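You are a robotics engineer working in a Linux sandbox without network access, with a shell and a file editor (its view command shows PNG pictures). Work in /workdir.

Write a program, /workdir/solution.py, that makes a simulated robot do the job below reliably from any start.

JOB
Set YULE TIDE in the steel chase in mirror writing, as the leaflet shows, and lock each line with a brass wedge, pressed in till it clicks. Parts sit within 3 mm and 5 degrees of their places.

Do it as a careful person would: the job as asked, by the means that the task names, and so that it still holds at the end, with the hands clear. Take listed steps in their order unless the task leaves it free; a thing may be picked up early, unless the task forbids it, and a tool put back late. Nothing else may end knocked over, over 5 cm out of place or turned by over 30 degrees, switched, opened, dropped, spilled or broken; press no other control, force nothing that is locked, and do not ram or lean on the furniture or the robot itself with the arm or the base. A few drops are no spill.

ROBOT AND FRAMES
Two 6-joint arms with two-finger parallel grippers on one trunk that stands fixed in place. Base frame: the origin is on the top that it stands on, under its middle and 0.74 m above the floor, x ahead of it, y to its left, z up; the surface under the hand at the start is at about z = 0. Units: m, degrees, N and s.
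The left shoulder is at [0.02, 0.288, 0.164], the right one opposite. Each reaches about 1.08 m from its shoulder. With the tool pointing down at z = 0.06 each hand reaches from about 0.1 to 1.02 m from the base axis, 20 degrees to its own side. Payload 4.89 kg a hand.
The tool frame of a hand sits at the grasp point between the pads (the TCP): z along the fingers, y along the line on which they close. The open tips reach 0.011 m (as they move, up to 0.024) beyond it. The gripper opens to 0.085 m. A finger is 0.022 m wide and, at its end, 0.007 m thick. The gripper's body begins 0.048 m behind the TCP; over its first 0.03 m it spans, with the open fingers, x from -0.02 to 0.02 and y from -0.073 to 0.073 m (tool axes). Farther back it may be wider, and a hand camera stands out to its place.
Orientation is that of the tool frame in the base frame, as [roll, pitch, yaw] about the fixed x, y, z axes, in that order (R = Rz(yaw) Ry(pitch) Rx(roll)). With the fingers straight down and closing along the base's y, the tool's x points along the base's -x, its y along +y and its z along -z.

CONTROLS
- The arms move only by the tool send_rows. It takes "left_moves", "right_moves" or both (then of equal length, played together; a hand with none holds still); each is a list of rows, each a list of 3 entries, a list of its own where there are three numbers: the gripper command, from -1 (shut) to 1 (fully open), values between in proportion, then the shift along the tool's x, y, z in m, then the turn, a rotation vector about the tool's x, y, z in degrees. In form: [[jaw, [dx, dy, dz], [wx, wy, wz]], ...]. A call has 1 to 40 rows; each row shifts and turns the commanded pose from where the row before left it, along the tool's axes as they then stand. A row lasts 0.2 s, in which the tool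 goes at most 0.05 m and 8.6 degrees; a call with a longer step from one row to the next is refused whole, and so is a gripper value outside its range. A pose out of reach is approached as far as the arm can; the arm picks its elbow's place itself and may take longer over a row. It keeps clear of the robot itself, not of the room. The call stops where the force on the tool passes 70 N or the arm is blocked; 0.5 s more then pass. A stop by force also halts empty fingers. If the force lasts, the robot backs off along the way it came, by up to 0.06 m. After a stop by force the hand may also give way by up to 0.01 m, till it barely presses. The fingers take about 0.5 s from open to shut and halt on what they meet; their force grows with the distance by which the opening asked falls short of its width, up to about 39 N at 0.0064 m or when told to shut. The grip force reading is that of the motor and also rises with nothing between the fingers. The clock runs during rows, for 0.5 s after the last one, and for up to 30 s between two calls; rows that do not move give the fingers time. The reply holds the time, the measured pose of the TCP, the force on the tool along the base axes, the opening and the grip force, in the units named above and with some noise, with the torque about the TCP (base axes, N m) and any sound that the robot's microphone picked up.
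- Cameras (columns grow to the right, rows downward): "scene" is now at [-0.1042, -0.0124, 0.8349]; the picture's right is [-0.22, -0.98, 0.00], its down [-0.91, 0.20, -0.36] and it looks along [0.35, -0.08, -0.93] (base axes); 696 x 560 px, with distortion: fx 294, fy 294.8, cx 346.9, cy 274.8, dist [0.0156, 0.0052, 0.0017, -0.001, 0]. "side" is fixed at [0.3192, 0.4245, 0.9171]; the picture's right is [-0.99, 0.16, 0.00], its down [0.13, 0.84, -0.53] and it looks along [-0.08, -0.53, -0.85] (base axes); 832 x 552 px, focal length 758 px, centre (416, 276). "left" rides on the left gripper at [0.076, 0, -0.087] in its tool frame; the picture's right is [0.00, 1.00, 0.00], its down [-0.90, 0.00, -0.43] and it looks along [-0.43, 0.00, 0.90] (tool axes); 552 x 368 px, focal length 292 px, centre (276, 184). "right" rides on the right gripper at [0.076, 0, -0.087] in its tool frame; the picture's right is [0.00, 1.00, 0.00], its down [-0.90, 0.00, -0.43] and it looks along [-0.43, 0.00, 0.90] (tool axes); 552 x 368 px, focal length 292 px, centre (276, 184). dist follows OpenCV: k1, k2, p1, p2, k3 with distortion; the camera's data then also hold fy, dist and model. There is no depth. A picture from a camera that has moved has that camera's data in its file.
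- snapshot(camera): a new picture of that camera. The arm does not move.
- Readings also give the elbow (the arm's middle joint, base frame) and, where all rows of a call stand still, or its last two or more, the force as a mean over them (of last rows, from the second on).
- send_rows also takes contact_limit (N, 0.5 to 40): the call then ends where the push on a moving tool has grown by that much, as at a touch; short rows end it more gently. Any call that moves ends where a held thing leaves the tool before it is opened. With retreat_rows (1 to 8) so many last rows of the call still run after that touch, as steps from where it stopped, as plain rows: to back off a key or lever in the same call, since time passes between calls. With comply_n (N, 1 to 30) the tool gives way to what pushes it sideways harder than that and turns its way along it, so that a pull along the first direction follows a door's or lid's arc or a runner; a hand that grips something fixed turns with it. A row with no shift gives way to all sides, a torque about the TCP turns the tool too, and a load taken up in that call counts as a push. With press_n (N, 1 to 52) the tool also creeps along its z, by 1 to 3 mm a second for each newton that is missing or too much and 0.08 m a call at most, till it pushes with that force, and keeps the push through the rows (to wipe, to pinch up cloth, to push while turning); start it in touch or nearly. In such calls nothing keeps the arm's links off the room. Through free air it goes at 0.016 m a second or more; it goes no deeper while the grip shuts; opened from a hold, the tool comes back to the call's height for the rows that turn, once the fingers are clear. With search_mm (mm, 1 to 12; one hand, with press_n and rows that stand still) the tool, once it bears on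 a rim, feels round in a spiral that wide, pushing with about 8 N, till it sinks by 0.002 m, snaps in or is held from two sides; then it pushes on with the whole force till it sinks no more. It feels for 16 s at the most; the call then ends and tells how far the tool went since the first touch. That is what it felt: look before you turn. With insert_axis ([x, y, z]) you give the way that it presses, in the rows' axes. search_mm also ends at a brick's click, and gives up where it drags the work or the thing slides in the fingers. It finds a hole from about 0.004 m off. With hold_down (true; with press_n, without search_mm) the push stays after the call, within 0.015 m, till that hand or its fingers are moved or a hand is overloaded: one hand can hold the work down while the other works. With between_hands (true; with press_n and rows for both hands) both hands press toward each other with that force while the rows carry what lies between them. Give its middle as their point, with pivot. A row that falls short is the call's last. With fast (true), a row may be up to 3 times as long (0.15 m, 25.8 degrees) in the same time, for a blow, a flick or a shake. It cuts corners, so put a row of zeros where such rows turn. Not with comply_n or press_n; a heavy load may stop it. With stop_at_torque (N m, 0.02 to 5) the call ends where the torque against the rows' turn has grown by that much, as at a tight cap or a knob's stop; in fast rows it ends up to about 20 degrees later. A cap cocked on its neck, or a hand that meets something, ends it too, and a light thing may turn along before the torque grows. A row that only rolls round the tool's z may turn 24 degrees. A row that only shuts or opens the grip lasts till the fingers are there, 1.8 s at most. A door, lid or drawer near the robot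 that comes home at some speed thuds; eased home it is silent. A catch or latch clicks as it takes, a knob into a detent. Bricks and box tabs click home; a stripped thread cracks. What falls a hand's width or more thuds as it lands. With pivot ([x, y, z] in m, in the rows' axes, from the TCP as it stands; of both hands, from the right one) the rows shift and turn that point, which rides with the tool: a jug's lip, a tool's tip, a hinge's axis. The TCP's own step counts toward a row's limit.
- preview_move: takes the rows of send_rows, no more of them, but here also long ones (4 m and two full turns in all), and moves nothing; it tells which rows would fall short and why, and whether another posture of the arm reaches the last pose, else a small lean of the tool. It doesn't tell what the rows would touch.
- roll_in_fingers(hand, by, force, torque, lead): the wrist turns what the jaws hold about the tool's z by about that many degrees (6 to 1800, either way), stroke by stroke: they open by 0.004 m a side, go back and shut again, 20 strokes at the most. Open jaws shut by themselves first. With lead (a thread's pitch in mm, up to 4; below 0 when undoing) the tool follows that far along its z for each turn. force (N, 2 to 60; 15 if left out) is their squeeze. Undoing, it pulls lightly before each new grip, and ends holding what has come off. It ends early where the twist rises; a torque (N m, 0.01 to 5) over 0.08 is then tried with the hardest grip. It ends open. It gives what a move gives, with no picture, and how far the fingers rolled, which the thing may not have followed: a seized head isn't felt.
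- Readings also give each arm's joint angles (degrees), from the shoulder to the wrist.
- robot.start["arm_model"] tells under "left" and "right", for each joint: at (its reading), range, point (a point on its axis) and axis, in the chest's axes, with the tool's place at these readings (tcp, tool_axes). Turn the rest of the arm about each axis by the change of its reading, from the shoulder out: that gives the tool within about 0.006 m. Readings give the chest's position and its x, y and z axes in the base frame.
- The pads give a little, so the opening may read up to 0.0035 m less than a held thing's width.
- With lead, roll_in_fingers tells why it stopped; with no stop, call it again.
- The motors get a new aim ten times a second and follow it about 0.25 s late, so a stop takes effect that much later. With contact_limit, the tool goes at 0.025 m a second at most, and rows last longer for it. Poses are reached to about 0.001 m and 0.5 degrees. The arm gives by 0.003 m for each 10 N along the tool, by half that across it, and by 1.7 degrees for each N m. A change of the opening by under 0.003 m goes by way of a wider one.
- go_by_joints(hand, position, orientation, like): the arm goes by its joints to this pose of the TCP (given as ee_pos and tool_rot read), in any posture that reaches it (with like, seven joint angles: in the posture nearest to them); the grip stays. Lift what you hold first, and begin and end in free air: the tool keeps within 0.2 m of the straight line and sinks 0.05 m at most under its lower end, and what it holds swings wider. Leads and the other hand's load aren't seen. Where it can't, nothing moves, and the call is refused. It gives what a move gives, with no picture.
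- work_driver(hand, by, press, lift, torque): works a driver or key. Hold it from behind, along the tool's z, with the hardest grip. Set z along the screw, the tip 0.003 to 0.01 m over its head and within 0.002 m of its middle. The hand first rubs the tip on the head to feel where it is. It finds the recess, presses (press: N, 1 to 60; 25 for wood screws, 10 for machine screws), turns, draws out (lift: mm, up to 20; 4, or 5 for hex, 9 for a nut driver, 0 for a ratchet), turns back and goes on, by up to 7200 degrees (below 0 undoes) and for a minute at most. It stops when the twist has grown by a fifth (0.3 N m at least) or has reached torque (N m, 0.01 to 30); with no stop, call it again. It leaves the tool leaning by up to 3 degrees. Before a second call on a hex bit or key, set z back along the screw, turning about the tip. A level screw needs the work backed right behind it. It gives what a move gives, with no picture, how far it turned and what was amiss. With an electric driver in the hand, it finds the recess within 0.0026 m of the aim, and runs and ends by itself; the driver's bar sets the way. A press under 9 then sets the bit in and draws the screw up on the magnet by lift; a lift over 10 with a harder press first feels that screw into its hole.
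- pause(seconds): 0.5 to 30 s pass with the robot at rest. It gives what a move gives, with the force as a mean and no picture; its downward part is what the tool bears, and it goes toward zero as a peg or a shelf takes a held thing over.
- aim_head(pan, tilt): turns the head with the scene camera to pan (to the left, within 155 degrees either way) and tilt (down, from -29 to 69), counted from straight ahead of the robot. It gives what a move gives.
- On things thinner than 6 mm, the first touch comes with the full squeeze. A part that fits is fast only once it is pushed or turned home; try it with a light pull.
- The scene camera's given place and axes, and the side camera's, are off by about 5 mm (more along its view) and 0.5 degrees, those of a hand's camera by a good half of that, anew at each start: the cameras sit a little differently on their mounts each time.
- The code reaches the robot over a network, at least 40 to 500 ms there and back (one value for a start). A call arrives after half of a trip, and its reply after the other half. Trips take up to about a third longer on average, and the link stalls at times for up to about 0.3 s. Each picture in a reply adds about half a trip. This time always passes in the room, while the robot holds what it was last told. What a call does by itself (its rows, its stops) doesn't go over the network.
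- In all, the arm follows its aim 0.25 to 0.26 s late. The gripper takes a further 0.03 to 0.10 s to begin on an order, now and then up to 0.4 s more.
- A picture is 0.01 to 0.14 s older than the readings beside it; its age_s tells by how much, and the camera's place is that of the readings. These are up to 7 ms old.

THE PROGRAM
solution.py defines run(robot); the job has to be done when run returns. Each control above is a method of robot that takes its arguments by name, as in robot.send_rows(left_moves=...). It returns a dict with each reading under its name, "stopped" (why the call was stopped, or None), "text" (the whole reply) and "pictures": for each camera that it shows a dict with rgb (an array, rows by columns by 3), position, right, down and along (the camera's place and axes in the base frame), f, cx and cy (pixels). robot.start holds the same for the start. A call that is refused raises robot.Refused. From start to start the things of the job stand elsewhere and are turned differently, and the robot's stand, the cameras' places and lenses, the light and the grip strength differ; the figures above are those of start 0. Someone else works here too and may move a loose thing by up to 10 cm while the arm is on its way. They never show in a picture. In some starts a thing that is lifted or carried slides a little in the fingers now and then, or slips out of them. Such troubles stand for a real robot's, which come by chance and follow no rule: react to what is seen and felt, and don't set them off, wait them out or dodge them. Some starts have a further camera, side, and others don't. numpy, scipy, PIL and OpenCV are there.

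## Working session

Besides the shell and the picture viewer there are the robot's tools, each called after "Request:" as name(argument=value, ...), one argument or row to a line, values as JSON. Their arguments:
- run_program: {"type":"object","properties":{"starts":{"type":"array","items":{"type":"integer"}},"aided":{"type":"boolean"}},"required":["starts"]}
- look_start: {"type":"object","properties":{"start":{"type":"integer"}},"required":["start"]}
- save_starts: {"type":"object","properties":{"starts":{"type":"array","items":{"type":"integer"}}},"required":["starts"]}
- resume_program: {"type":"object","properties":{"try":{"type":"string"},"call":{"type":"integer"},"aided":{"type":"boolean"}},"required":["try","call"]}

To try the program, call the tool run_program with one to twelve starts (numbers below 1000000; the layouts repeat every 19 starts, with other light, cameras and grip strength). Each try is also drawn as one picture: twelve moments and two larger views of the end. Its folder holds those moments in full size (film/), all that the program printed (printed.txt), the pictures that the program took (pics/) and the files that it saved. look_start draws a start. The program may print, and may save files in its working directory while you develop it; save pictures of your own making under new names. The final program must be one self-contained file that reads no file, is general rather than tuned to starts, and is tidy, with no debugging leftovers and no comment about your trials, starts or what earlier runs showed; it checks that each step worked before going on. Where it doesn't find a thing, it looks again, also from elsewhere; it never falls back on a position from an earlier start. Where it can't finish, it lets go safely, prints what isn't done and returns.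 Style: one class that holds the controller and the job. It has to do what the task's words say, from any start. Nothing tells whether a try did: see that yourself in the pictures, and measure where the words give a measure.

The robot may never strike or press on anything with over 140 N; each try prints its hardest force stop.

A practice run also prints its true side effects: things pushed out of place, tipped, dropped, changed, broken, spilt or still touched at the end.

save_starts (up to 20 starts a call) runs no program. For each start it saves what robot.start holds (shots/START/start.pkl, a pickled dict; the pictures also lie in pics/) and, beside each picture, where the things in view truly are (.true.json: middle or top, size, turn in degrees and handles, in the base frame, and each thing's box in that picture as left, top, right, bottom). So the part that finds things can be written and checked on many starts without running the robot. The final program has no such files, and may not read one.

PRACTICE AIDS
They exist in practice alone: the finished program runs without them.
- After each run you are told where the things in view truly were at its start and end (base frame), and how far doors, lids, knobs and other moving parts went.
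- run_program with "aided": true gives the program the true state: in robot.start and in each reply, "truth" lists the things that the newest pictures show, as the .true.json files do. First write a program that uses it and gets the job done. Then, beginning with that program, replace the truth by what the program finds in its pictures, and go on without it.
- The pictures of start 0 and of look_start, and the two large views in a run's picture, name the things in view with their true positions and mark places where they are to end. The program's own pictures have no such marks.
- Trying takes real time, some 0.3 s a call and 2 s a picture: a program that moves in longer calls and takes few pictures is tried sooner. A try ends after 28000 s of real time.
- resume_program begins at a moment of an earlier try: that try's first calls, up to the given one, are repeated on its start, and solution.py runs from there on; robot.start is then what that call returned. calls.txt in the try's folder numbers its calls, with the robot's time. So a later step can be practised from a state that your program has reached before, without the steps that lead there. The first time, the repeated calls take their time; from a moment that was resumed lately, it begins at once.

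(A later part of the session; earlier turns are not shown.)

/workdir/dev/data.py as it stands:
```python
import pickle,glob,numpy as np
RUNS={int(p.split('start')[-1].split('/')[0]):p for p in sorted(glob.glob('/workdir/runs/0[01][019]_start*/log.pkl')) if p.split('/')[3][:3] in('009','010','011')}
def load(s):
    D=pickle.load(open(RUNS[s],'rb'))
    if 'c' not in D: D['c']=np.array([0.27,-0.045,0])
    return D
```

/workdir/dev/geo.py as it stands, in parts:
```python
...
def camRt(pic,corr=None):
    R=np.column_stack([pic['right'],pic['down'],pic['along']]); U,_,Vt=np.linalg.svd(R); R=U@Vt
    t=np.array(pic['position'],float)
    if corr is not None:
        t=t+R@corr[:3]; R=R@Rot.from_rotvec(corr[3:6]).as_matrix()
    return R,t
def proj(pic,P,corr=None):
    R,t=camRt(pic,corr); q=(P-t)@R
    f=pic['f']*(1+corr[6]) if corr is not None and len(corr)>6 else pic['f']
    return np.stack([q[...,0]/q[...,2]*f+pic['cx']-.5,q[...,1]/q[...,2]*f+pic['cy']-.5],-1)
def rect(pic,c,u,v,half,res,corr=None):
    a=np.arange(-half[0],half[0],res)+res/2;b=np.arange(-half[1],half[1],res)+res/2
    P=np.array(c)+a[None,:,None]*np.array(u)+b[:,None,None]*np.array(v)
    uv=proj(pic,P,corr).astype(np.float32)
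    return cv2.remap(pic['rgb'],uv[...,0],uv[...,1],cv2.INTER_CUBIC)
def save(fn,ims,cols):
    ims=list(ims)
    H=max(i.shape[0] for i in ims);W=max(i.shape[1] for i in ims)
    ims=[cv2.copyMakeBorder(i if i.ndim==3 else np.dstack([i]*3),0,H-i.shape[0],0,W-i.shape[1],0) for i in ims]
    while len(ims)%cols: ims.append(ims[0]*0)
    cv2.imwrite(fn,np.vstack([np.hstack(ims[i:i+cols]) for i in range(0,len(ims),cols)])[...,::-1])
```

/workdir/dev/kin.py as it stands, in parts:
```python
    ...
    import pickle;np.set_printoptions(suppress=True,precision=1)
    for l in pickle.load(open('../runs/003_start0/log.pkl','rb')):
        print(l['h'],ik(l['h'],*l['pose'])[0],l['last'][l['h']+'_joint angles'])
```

View /workdir/tmp/a.png

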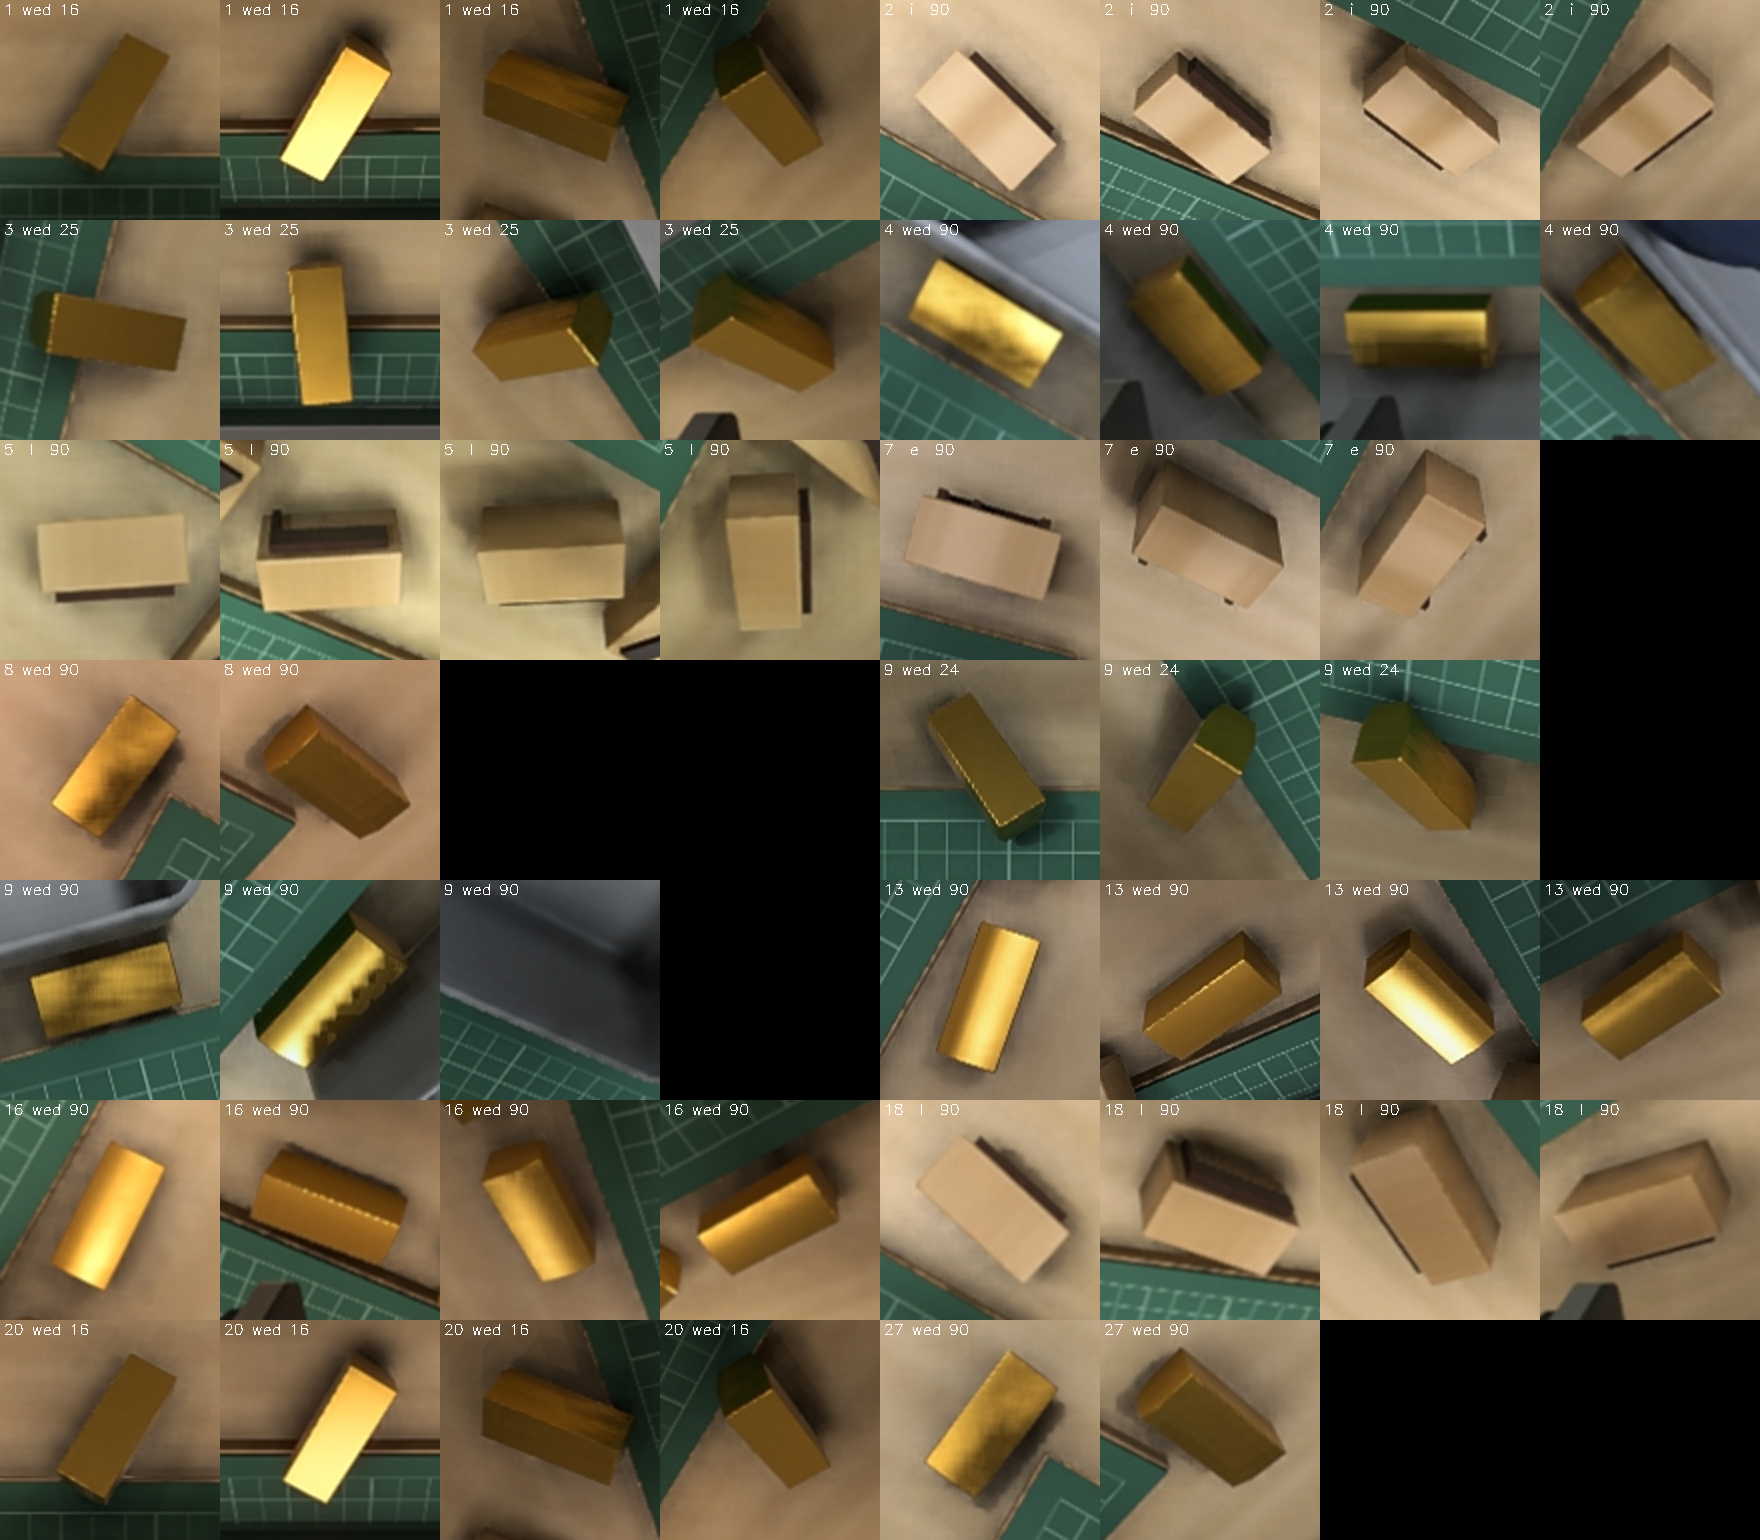

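```bash
cd /workdir/dev && cat > t7.py <<'E'
from geo import *
from data import *
import collections
G=collections.defaultdict(list)
def add(l,t):
    if t['tilt']>1: return
    c=np.array(t['centre'],float);c[2]=t['foot_top_z'][0]+0.0215
    R,e=camRt(l['pic']);d=e-c;dist=np.linalg.norm(d);uv=proj(l['pic'],c)
    if d[2]/dist<0.965 or dist>0.3 or not(50<uv[0]<500 and 45<uv[1]<200): return
    a=np.radians(t['yaw']);u=np.array([np.cos(a),np.sin(a),0]);v=np.array([np.sin(a),-np.cos(a),0])
    G[t['name'][7]].append((dist+(1-d[2]/dist)*2,rect(l['pic'],c,u,v,(0.024,0.027),0.0001)))
for s in RUNS:
    if s in(2,15): continue
    D=load(s)
    for l in D['log']:
        for t in D['things']:
            if 'block' in t['name']: add(l,t)
L=pickle.load(open('../runs/006_start14/log.pkl','rb'))
for l in L:
    if l['tag'].startswith('look'):
        for t in l['truth']:
            if 'block' in t['name'] and t['name'][7]==l['tag'][-1]: add(l,t)
out={}
for k in 'yuletidvfp':
    g=sorted(G[k],key=lambda x:x[0])[:6];print(k,len(G[k]),np.round([x[0] for x in g],3))
    def W(i): i=i.astype(np.float32); w=i[...,0]-0.7*i[...,2]; return w/np.percentile(w[150:-150,150:-150],90)
    ref=W(g[0][1]);acc=[]
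    for _,i in g:
        M=np.eye(2,3,dtype=np.float32);w=W(i)
        r=cv2.matchTemplate(w,ref[70:-70,70:-70],cv2.TM_CCOEFF_NORMED);y,x=np.unravel_index(r.argmax(),r.shape);M[:,2]=x-70,y-70
        try: cc,M=cv2.findTransformECC(ref,w,M,cv2.MOTION_EUCLIDEAN)
        except Exception: continue
        acc.append(cv2.warpAffine(i,M,ref.shape[::-1],flags=cv2.INTER_LINEAR|cv2.WARP_INVERSE_MAP,borderMode=cv2.BORDER_REPLICATE))
    out[k]=np.mean(acc,0)
pickle.dump(out,open('../tmp/glyph_im.pkl','wb'))
ims=[]
for k,m in out.items():
    w=m[...,0]-0.7*m[...,2];hi=np.percentile(w[150:-150,150:-150],90);lo=np.percentile(w[150:-150,150:-150],5)
    b=(w<(hi+lo)/2).astype(np.uint8);n,lab,st,ce=cv2.connectedComponentsWithStats(b)
    ok=[i for i in range(1,n) if st[i,0]>3 and st[i,1]>3 and st[i,0]+st[i,2]<477 and st[i,1]+st[i,3]<537];i=max(ok,key=lambda i:st[i,4])
    cs,_=cv2.findContours((lab==i).astype(np.uint8),cv2.RETR_CCOMP,cv2.CHAIN_APPROX_NONE)
    c0=st[i,:2]+st[i,2:4]/2;im=np.clip(m*200/np.percentile(m,95),0,255).astype(np.uint8).copy()
    print(k,'size',st[i,2:4]/10,'off',(c0-[240,270])/10)
    for c in cs:
        p=cv2.approxPolyDP(c,7,True);cv2.polylines(im,[p],True,(0,255,255),1);print('   ',(np.round((p[:,0]-c0)/10*[1,-1],1)).tolist())
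    ims.append(cv2.resize(im,None,fx=.7,fy=.7,interpolation=cv2.INTER_AREA))
save('../tmp/a.png',ims,5)
E
python t7.py
```

```text
y 13 [0.151 0.171 0.171 0.172 0.172 0.264]
u 6 [0.147 0.154 0.268 0.325 0.329 0.33 ]
l 13 [0.15  0.169 0.171 0.171 0.172 0.172]
e 24 [0.151 0.157 0.167 0.168 0.169 0.17 ]
t 13 [0.15  0.169 0.17  0.17  0.171 0.171]
i 6 [0.152 0.171 0.171 0.171 0.172 0.268]
d 12 [0.153 0.17  0.172 0.173 0.261 0.267]
v 4 [0.171 0.171 0.173 0.201]
f 4 [0.167 0.17  0.17  0.171]
p 0 []Traceback (most recent call last):
  File "/workdir/dev/t7.py", line 27, in <module>
    ref=W(g[0][1]);acc=[]
          ~^^^
IndexError: list index out of range
```

View /workdir/tmp/a.png

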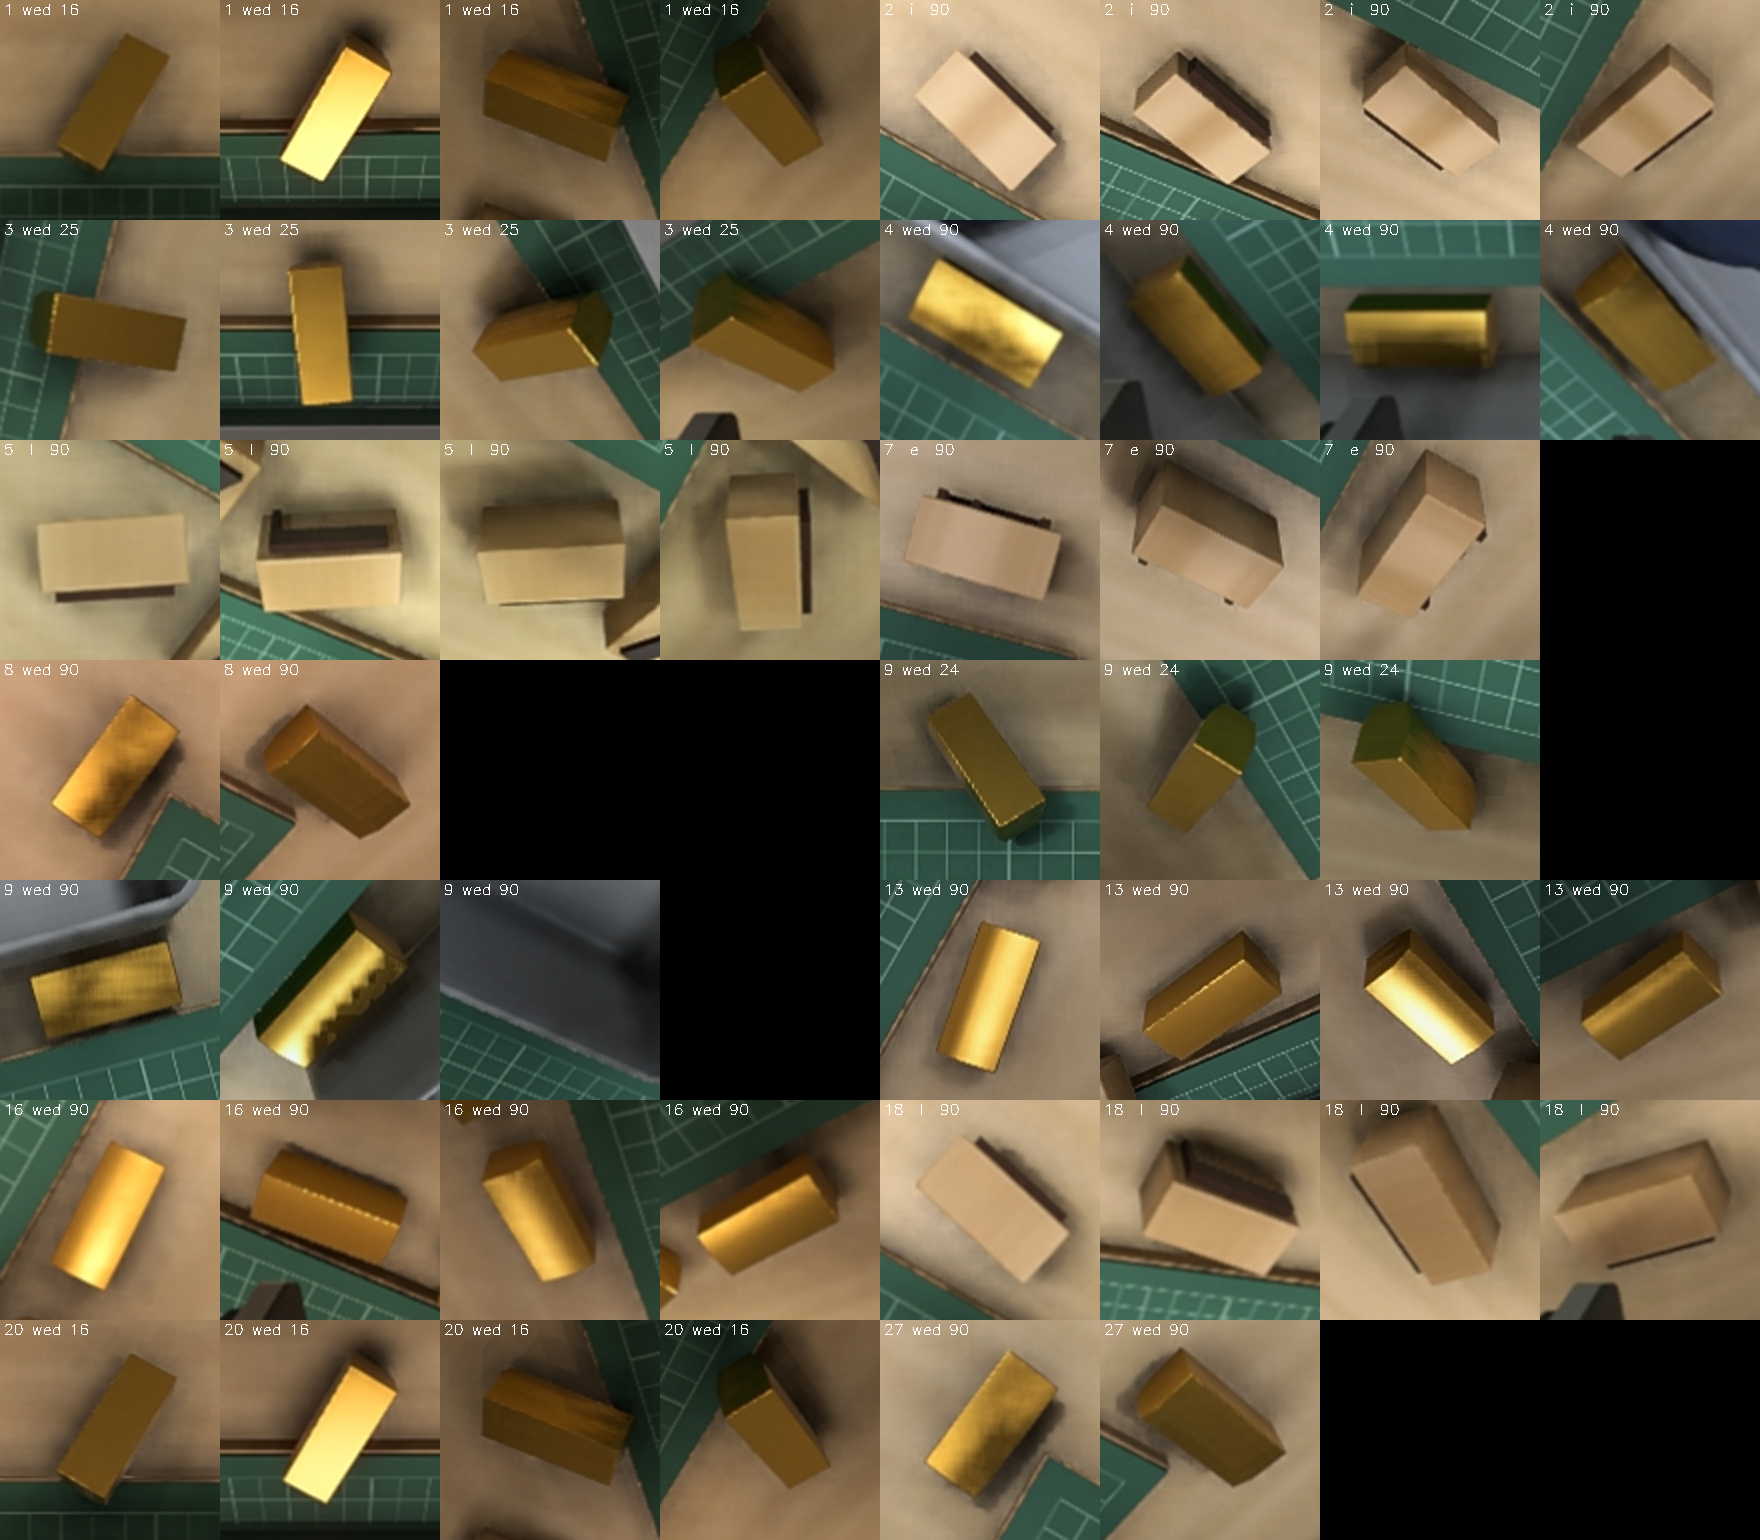

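```bash
cd /workdir/dev && python - <<'E'
s=open('t7.py').read()
s=s.replace("out={}","""for l in pickle.load(open('../runs/003_start0/log.pkl','rb')):
    if l['tag']=='p': add(l,dict(name='letter p block',centre=[0.23,0.105,0.021],yaw=-96,tilt=0,foot_top_z=[0.009]))
out={}""")
open('t7.py','w').write(s)
E
python t7.py | tail -n +11
```

```text
y size [24.8 33.8] off [1.3 1.2]
    [[12.2, 16.6], [5.0, 16.7], [-0.4, 6.3], [-2.5, 5.1], [-4.8, 6.9], [-9.9, 16.5], [-12.4, 16.6], [-3.7, -2.1], [-3.1, -16.7], [3.5, -16.5], [4.0, -2.0]]
u size [25.9 34.9] off [-1.45 -0.05]
    [[12.0, 17.4], [5.0, 16.8], [4.8, -6.8], [2.4, -10.8], [-1.6, -12.8], [-5.6, -12.0], [-9.0, -8.6], [-9.8, 16.8], [-12.4, 17.0], [-12.8, -6.2], [-10.6, -11.4], [-6.2, -15.6], [-2.2, -17.2], [3.4, -16.8], [8.0, -14.4], [11.2, -10.4], [12.8, -5.6]]
l size [18.4 34.6] off [-0.4 -2.4]
    [[8.4, 17.1], [1.3, 16.4], [0.8, -13.3], [-8.8, -14.1], [-8.8, -17.0], [8.6, -16.9]]
e size [21.2 34.4] off [-2.1 -0.2]
    [[10.1, 16.8], [-10.5, 16.7], [-10.2, 14.3], [0.5, 13.9], [2.4, 12.1], [2.0, 7.2], [-6.1, 6.8], [-6.3, 4.1], [2.1, 3.3], [2.8, -1.6], [2.2, -13.1], [-10.1, -13.9], [-10.4, -16.8], [10.3, -16.7]]
t size [23.6 34.4] off [-1.5  1.9]
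    [[-11.3, 16.9], [-11.6, 14.3], [-5.8, 13.7], [-4.4, 12.5], [-3.4, -16.4], [3.3, -16.9], [4.1, 13.6], [11.3, 14.6], [11.6, 16.5]]
i size [ 7.1 33.2] off [-2.25 -0.1 ]
    [[-2.8, 16.5], [-3.6, 14.7], [-3.2, -15.2], [-2.6, -16.4], [2.2, -16.4], [3.4, -14.4], [3.0, 15.5], [2.2, 16.6]]
d size [28.9 34.8] off [-1.95 -0.6 ]
    [[13.0, 17.2], [3.6, 17.1], [-2.0, 15.8], [-7.8, 12.5], [-11.8, 8.5], [-14.0, 3.8], [-14.2, -2.8], [-11.2, -9.3], [-6.4, -13.6], [3.2, -17.2], [14.0, -16.8], [14.0, 13.6]]
    [[3.4, 13.9], [5.6, 13.4], [6.0, -12.6], [5.2, -13.8], [0.2, -13.3], [-6.2, -10.1], [-9.6, -6.4], [-11.4, -1.5], [-10.8, 3.5], [-7.4, 8.8], [-1.8, 12.6]]
v size [28.4 34.3] off [1.   0.85]
    [[14.1, 16.8], [7.8, 17.2], [6.4, 16.2], [-0.7, -3.6], [-2.8, -4.6], [-4.5, -2.6], [-12.0, 16.8], [-14.1, 16.8], [-2.0, -17.0], [3.9, -16.4]]
f size [19.8 34.3] off [-2.3  -0.85]
    [[-9.5, 16.8], [-9.2, 14.4], [0.4, 13.2], [1.2, 7.8], [-5.9, 6.8], [-6.3, 4.6], [-0.6, 3.8], [1.5, 1.6], [2.3, -16.6], [9.2, -16.8], [9.3, 16.4]]
p size [22.9 34.6] off [-3.15  1.1 ]
    [[-0.2, 16.9], [-5.2, 15.3], [-9.2, 12.4], [-11.4, 7.7], [-9.2, 1.7], [3.2, -4.9], [4.0, -17.1], [10.4, -17.0], [11.2, -15.9], [11.0, 16.8]]
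    [[3.0, 14.2], [3.2, 1.6], [0.0, 0.3], [-6.4, 3.4], [-8.4, 7.6], [-6.8, 10.7], [-2.4, 13.5]]
```

View /workdir/tmp/a.png

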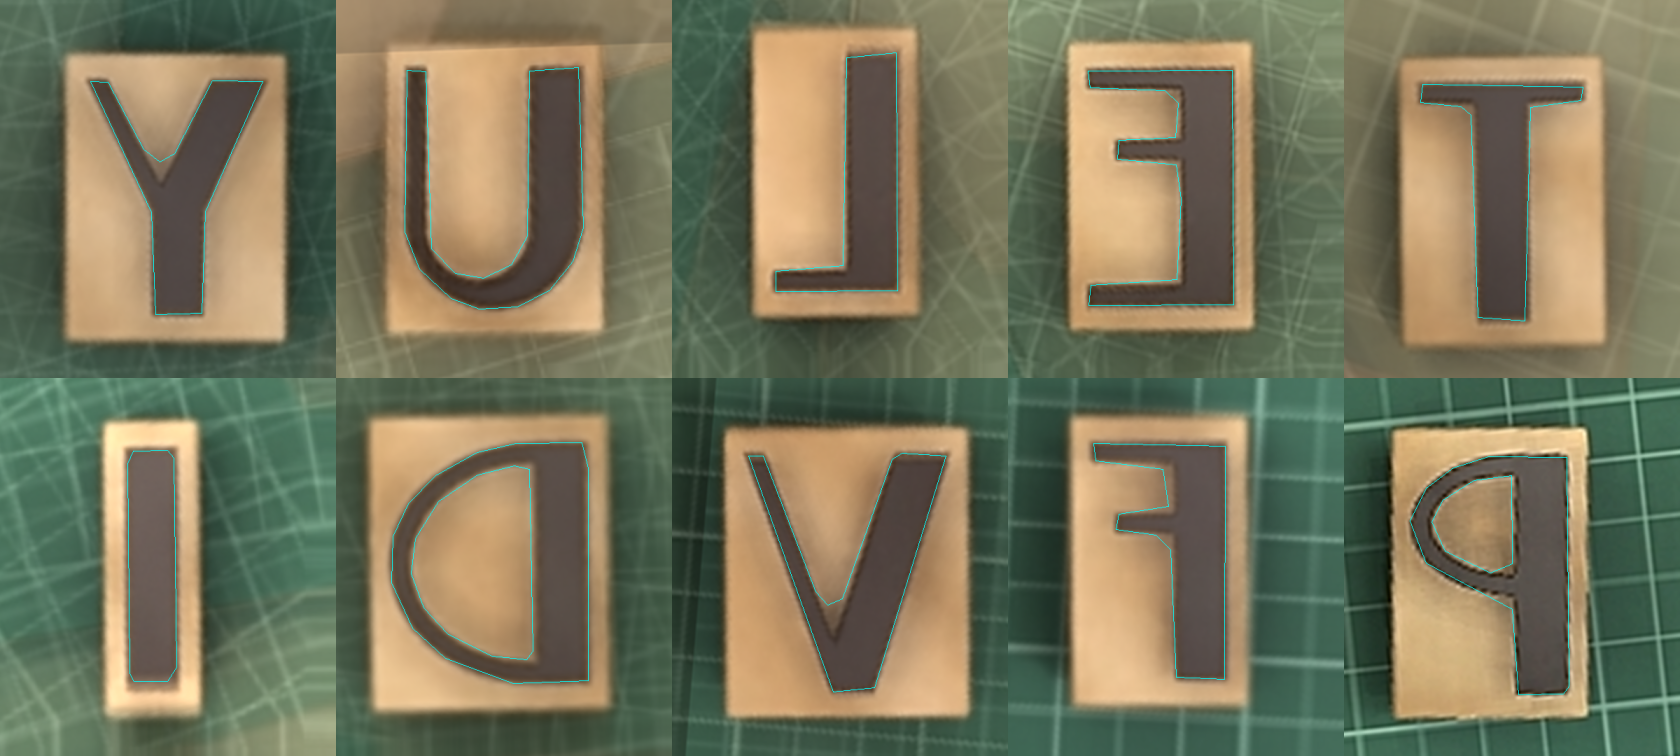

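```bash
cd /workdir && ls -la . dev dev/parts runs && cat dev/parts/00_head.py dev/parts/10_geometry.py dev/parts/20_robot.py
```

```text
.:
total 36
drwxr-xr-x  8 agent agent 4096 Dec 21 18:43 .
drwxr-xr-x 22 root  root  4096 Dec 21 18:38 ..
drwxr-xr-x  4 agent agent 4096 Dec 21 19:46 dev
drwxr-xr-x  2 agent agent 4096 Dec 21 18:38 pics
drwxr-xr-x 32 agent agent 4096 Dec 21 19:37 runs
drwxr-xr-x 21 agent agent 4096 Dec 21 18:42 shots
-rw-r--r--  1 agent agent   45 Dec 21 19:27 solution.py
drwxr-xr-x  3 agent agent 4096 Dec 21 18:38 start0
drwxr-xr-x  2 agent agent 4096 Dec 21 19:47 tmp

dev:
total 88
drwxr-xr-x 4 agent agent 4096 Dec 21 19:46 .
drwxr-xr-x 8 agent agent 4096 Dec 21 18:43 ..
drwxr-xr-x 2 agent agent 4096 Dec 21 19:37 __pycache__
-rw-r--r-- 1 agent agent 3380 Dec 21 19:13 base.py
-rw-r--r-- 1 agent agent 7911 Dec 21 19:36 collect.py
-rw-r--r-- 1 agent agent  313 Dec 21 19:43 data.py
-rw-r--r-- 1 agent agent 1318 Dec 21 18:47 geo.py
-rw-r--r-- 1 agent agent 1373 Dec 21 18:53 kin.py
-rw-r--r-- 1 agent agent  512 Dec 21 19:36 logged.py
-rw-r--r-- 1 agent agent  717 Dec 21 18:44 m.py
-rw-r--r-- 1 agent agent  384 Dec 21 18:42 mont.py
drwxr-xr-x 2 agent agent 4096 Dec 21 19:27 parts
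-rw-r--r-- 1 agent agent  564 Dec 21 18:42 summ.py
-rw-r--r-- 1 agent agent  431 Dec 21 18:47 t1.py
-rw-r--r-- 1 agent agent 4144 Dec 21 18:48 t2.py
-rw-r--r-- 1 agent agent  670 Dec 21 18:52 t3.py
-rw-r--r-- 1 agent agent 1006 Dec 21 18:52 t4.py
-rw-r--r-- 1 agent agent 2260 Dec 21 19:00 t5.py
-rw-r--r-- 1 agent agent 1277 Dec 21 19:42 t6.py
-rw-r--r-- 1 agent agent 2713 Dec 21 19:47 t7.py

dev/parts:
total 20
drwxr-xr-x 2 agent agent 4096 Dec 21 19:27 .
drwxr-xr-x 4 agent agent 4096 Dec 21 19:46 ..
-rw-r--r-- 1 agent agent  337 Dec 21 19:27 00_head.py
-rw-r--r-- 1 agent agent 3161 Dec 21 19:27 10_geometry.py
-rw-r--r-- 1 agent agent 3634 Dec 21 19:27 20_robot.py

runs:
total 128
drwxr-xr-x 32 agent agent 4096 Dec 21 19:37 .
drwxr-xr-x  8 agent agent 4096 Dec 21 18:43 ..
drwxr-xr-x  4 agent agent 4096 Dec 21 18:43 002_start0
drwxr-xr-x  4 agent agent 4096 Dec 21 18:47 003_start0
drwxr-xr-x  4 agent agent 4096 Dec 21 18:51 004_start0
drwxr-xr-x  4 agent agent 4096 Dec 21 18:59 005_start0
drwxr-xr-x  4 agent agent 4096 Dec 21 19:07 006_start14
drwxr-xr-x  4 agent agent 4096 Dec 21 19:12 007_start14
drwxr-xr-x  4 agent agent 4096 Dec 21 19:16 008_start14
drwxr-xr-x  4 agent agent 4096 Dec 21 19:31 009_start0
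drwxr-xr-x  4 agent agent 4096 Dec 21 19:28 009_start4
drwxr-xr-x  4 agent agent 4096 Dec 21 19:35 010_start1
drwxr-xr-x  4 agent agent 4096 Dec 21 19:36 010_start2
drwxr-xr-x  4 agent agent 4096 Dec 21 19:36 010_start3
drwxr-xr-x  4 agent agent 4096 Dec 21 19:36 010_start4
drwxr-xr-x  4 agent agent 4096 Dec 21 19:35 010_start5
drwxr-xr-x  4 agent agent 4096 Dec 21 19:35 010_start6
drwxr-xr-x  4 agent agent 4096 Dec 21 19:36 010_start7
drwxr-xr-x  4 agent agent 4096 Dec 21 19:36 010_start8
drwxr-xr-x  4 agent agent 4096 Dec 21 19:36 010_start9
drwxr-xr-x  4 agent agent 4096 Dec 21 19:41 011_start10
drwxr-xr-x  4 agent agent 4096 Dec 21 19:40 011_start11
drwxr-xr-x  4 agent agent 4096 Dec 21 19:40 011_start12
drwxr-xr-x  4 agent agent 4096 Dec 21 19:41 011_start13
drwxr-xr-x  4 agent agent 4096 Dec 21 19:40 011_start14
drwxr-xr-x  4 agent agent 4096 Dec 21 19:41 011_start15
drwxr-xr-x  4 agent agent 4096 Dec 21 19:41 011_start16
drwxr-xr-x  4 agent agent 4096 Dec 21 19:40 011_start17
drwxr-xr-x  4 agent agent 4096 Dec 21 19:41 011_start18
drwxr-xr-x  4 agent agent 4096 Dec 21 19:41 011_start20
drwxr-xr-x  4 agent agent 4096 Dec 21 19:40 011_start25
drwxr-xr-x  4 agent agent 4096 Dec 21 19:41 011_start27
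"""Sets YULE TIDE in the chase in mirror writing and locks each line with a brass wedge."""

from types import SimpleNamespace

import cv2
import numpy as np
from numpy.linalg import inv
from scipy import ndimage
from scipy.optimize import least_squares
from scipy.spatial import ConvexHull
from scipy.spatial.transform import Rotation

# ---------------------------------------------------------------- geometry

X, Y, Z = np.eye(3)
DOWN = np.diag([-1.0, 1.0, -1.0])


def unit(v):
    return v / np.maximum(np.linalg.norm(v, axis=-1, keepdims=True), 1e-12)


def dot(a, b):
    return (a * b).sum(-1)


def grid(*axes):
    """All combinations of the values, one a row."""
    return np.stack(np.meshgrid(*axes, indexing="ij"), -1).reshape(-1, len(axes))


def shift(offset):
    """The 4 x 4 pose (or stack of poses) that moves by offset."""
    offset = np.asarray(offset, float)
    pose = np.tile(np.eye(4), offset.shape[:-1] + (1, 1))
    pose[..., :3, 3] = offset
    return pose


def turn(axis, degrees=1.0):
    """The pose (or stack of poses) that turns by the rotation vector axis * degrees."""
    vector = np.asarray(axis, float) * np.asarray(degrees, float)[..., None]
    pose = shift(np.zeros(vector.shape))
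    matrices = Rotation.from_rotvec(vector.reshape(-1, 3), degrees=True).as_matrix()
    pose[..., :3, :3] = matrices.reshape(vector.shape + (3,))
    return pose


def frame(x, y, z, origin=(0, 0, 0)):
    pose = shift(origin)
    pose[:3, :3] = Rotation.from_matrix(np.column_stack([x, y, z])).as_matrix()
    return pose


def swing(a, b):
    """The shortest rotation vector, in degrees, that takes direction a to direction b."""
    axis = np.cross(a, b)
    return unit(axis) * np.degrees(np.arctan2(np.linalg.norm(axis), a @ b))


def rotation_of(pose):
    return Rotation.from_matrix(pose[..., :3, :3]).as_rotvec(degrees=True)


def place(pose, points):
    """Points (n, 3) given in the pose or poses, in the frame that those are given in."""
    return points @ np.swapaxes(pose[..., :3, :3], -1, -2) + pose[..., None, :3, 3]


def pointing_down(yaw, pitch=0.0):
    """A tool whose camera faces along yaw; a negative pitch makes the camera look steeper."""
    return turn(Z, yaw) @ turn(Y, 180.0 - np.asarray(pitch, float))


def glide(start, goal, long_way=False, step=0.045):
    """Poses along the straight line from start to goal, no more than a row apart."""
    lean = swing(start[:3, 2], goal[:3, 2])
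    roll = rotation_of(inv(turn(lean) @ start) @ goal)[2]
    if long_way:
        roll -= np.copysign(360, roll)
    line = goal[:3, 3] - start[:3, 3]
    rows = max(np.linalg.norm(line) / step, np.hypot(np.linalg.norm(lean), roll) / 7, 1)
    share = np.linspace(0, 1, int(np.ceil(rows)) + 1)[1:]
    poses = turn(lean, share) @ start @ turn(Z, roll * share)
    poses[:, :3, 3] = start[:3, 3] + share[:, None] * line
    return poses


def box_distance(points, pose, low, high):
    """Signed distance from the box low..high that stands at pose."""
    local = (points - pose[:3, 3]) @ pose[:3, :3]
    out = np.maximum(low - local, local - high)
    return np.linalg.norm(np.maximum(out, 0), axis=-1) + np.minimum(out.max(-1), 0)


def rod_distance(points, a, b):
    """Distance of points (..., n, 3) from the rod or rods a..b (..., 3)."""
    along, offset = (b - a)[..., None, :], points - a[..., None, :]
    share = np.clip(dot(offset, along) / dot(along, along), 0, 1)
    return np.linalg.norm(offset - share[..., None] * along, axis=-1)


# ---------------------------------------------------------------- the robot's own shape

SIDE = {"left": 1, "right": -1}
OTHER = {"left": "right", "right": "left"}
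OPEN = 0.085
CAMERA = frame((0, 1, 0), (-0.903, 0, -0.43), (-0.43, 0, 0.903), (0.076, 0, -0.087))
HEAD_POLE = [((0, 0, 0), (0, 0, 0.06), 0.05), ((-0.08, 0, 0.08), (0.045, 0, 0.08), 0.022),
             ((0, 0, 0.08), (-0.12, 0, 0.85), 0.015)]


def tip_reach(opening):
    """How far the fingertips stand out beyond the TCP."""
    return np.sqrt(0.0575 ** 2 - (0.037 - (OPEN - opening) / 2) ** 2) - 0.033


def finger_balls(opening):
    """Balls (x, y, z, radius) in the tool frame that fill the finger on the +y side."""
    pad = grid([-0.007, 0, 0.007], [0.004], -np.arange(0.004, 0.035, 0.006), [0.004])
    corners = grid([-0.011, 0, 0.011], [0, 0.0075], [0], [0])
    back = grid([-0.007, 0.007], [0.009], [-0.027, -0.037], [0.007])
    joints = np.vstack([grid([-0.012, 0, 0.012], [0.006], [-0.047], [0.008]),
                        grid([-0.005, 0.005], [0.022], [-0.05], [0.01])])
    return np.vstack([pad, corners, back, joints]) + [0, opening / 2, tip_reach(opening), 0]


def hand_balls(opening):
    """Balls in the tool frame that fill the fingers, the gripper's body and its camera."""
    links = np.vstack([grid([-0.007, 0.007], [0.01, 0.03], [-0.06], [0.013]),
                       grid([0], [0.047 + opening / 8], [-0.055, -0.07, -0.088], [0.015]),
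                       grid([-0.02, 0.02], [0.02], [-0.1], [0.02])])
    half = np.vstack([finger_balls(opening), links])
    middle = [(0, 0, -0.13, 0.042), (0, 0, -0.17, 0.042), (0, 0, -0.21, 0.045),
              (0.055, 0, -0.11, 0.02), (0.085, 0, -0.105, 0.026)]
    return np.vstack([half, half * [1, -1, 1, 1], middle])


def arm_shape(hand, tools):
    """The arm's links as rods (a, b, radius) at these tool poses, the last joint's angle,
    and whether the arm's usual posture reaches them."""
    mirror = np.array([1, -SIDE[hand], 1])
    base = np.array([0.06, -0.42, 0.164])
    x, z, tcp = (tools[..., :3, column] * mirror for column in (0, 2, 3))
    wrist = tcp - 0.242 * z
    to_wrist = wrist - base
    radius = np.hypot(to_wrist[..., 0], to_wrist[..., 1])
    pan = np.arctan2(to_wrist[..., 1], to_wrist[..., 0]) - np.arcsin(np.minimum(0.134 / radius, 1))
    ahead = np.stack([np.cos(pan), np.sin(pan), 0 * pan], -1)
    across = np.cross(Z, ahead)
    neck = unit(np.cross(z, across))
    end = to_wrist - 0.1 * neck - 0.134 * across
    bend = (dot(end, end) - 0.425 ** 2 - 0.392 ** 2) / (2 * 0.425 * 0.392)
    angle = np.arccos(np.clip(bend, -1, 1))
    lift = (np.arctan2(dot(end, ahead), end[..., 2])
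            - np.arctan2(0.392 * np.sin(angle), 0.425 + 0.392 * np.cos(angle)))[..., None]
    elbow = base + 0.425 * (np.sin(lift) * ahead + np.cos(lift) * Z)
    roll = np.degrees(np.arctan2(dot(np.cross(neck, -x), z), -dot(x, neck)))
    rods = {"base": (base * [1, 1, 0], base, 0.065),
            "shoulder": (base, base + 0.158 * across, 0.06),
            "upper arm": (base + 0.138 * across, elbow + 0.138 * across, 0.05),
            "elbow": (elbow + 0.138 * across, elbow, 0.058),
            "forearm": (elbow, base + end, 0.04),
            "wrist": (base + end - 0.015 * across, wrist - 0.1 * neck, 0.042),
            "neck": (wrist - 0.1 * neck, wrist, 0.042),
            "hand": (wrist - 0.02 * z, tcp, 0.045)}
    reached = ((radius > 0.17) & (-0.85 < bend) & (bend < 0.93) & (np.abs(roll) < 168)
               & (np.abs(dot(z, across)) < 0.9))
    return {name: (a * mirror, b * mirror, r) for name, (a, b, r) in rods.items()}, roll, reached
```

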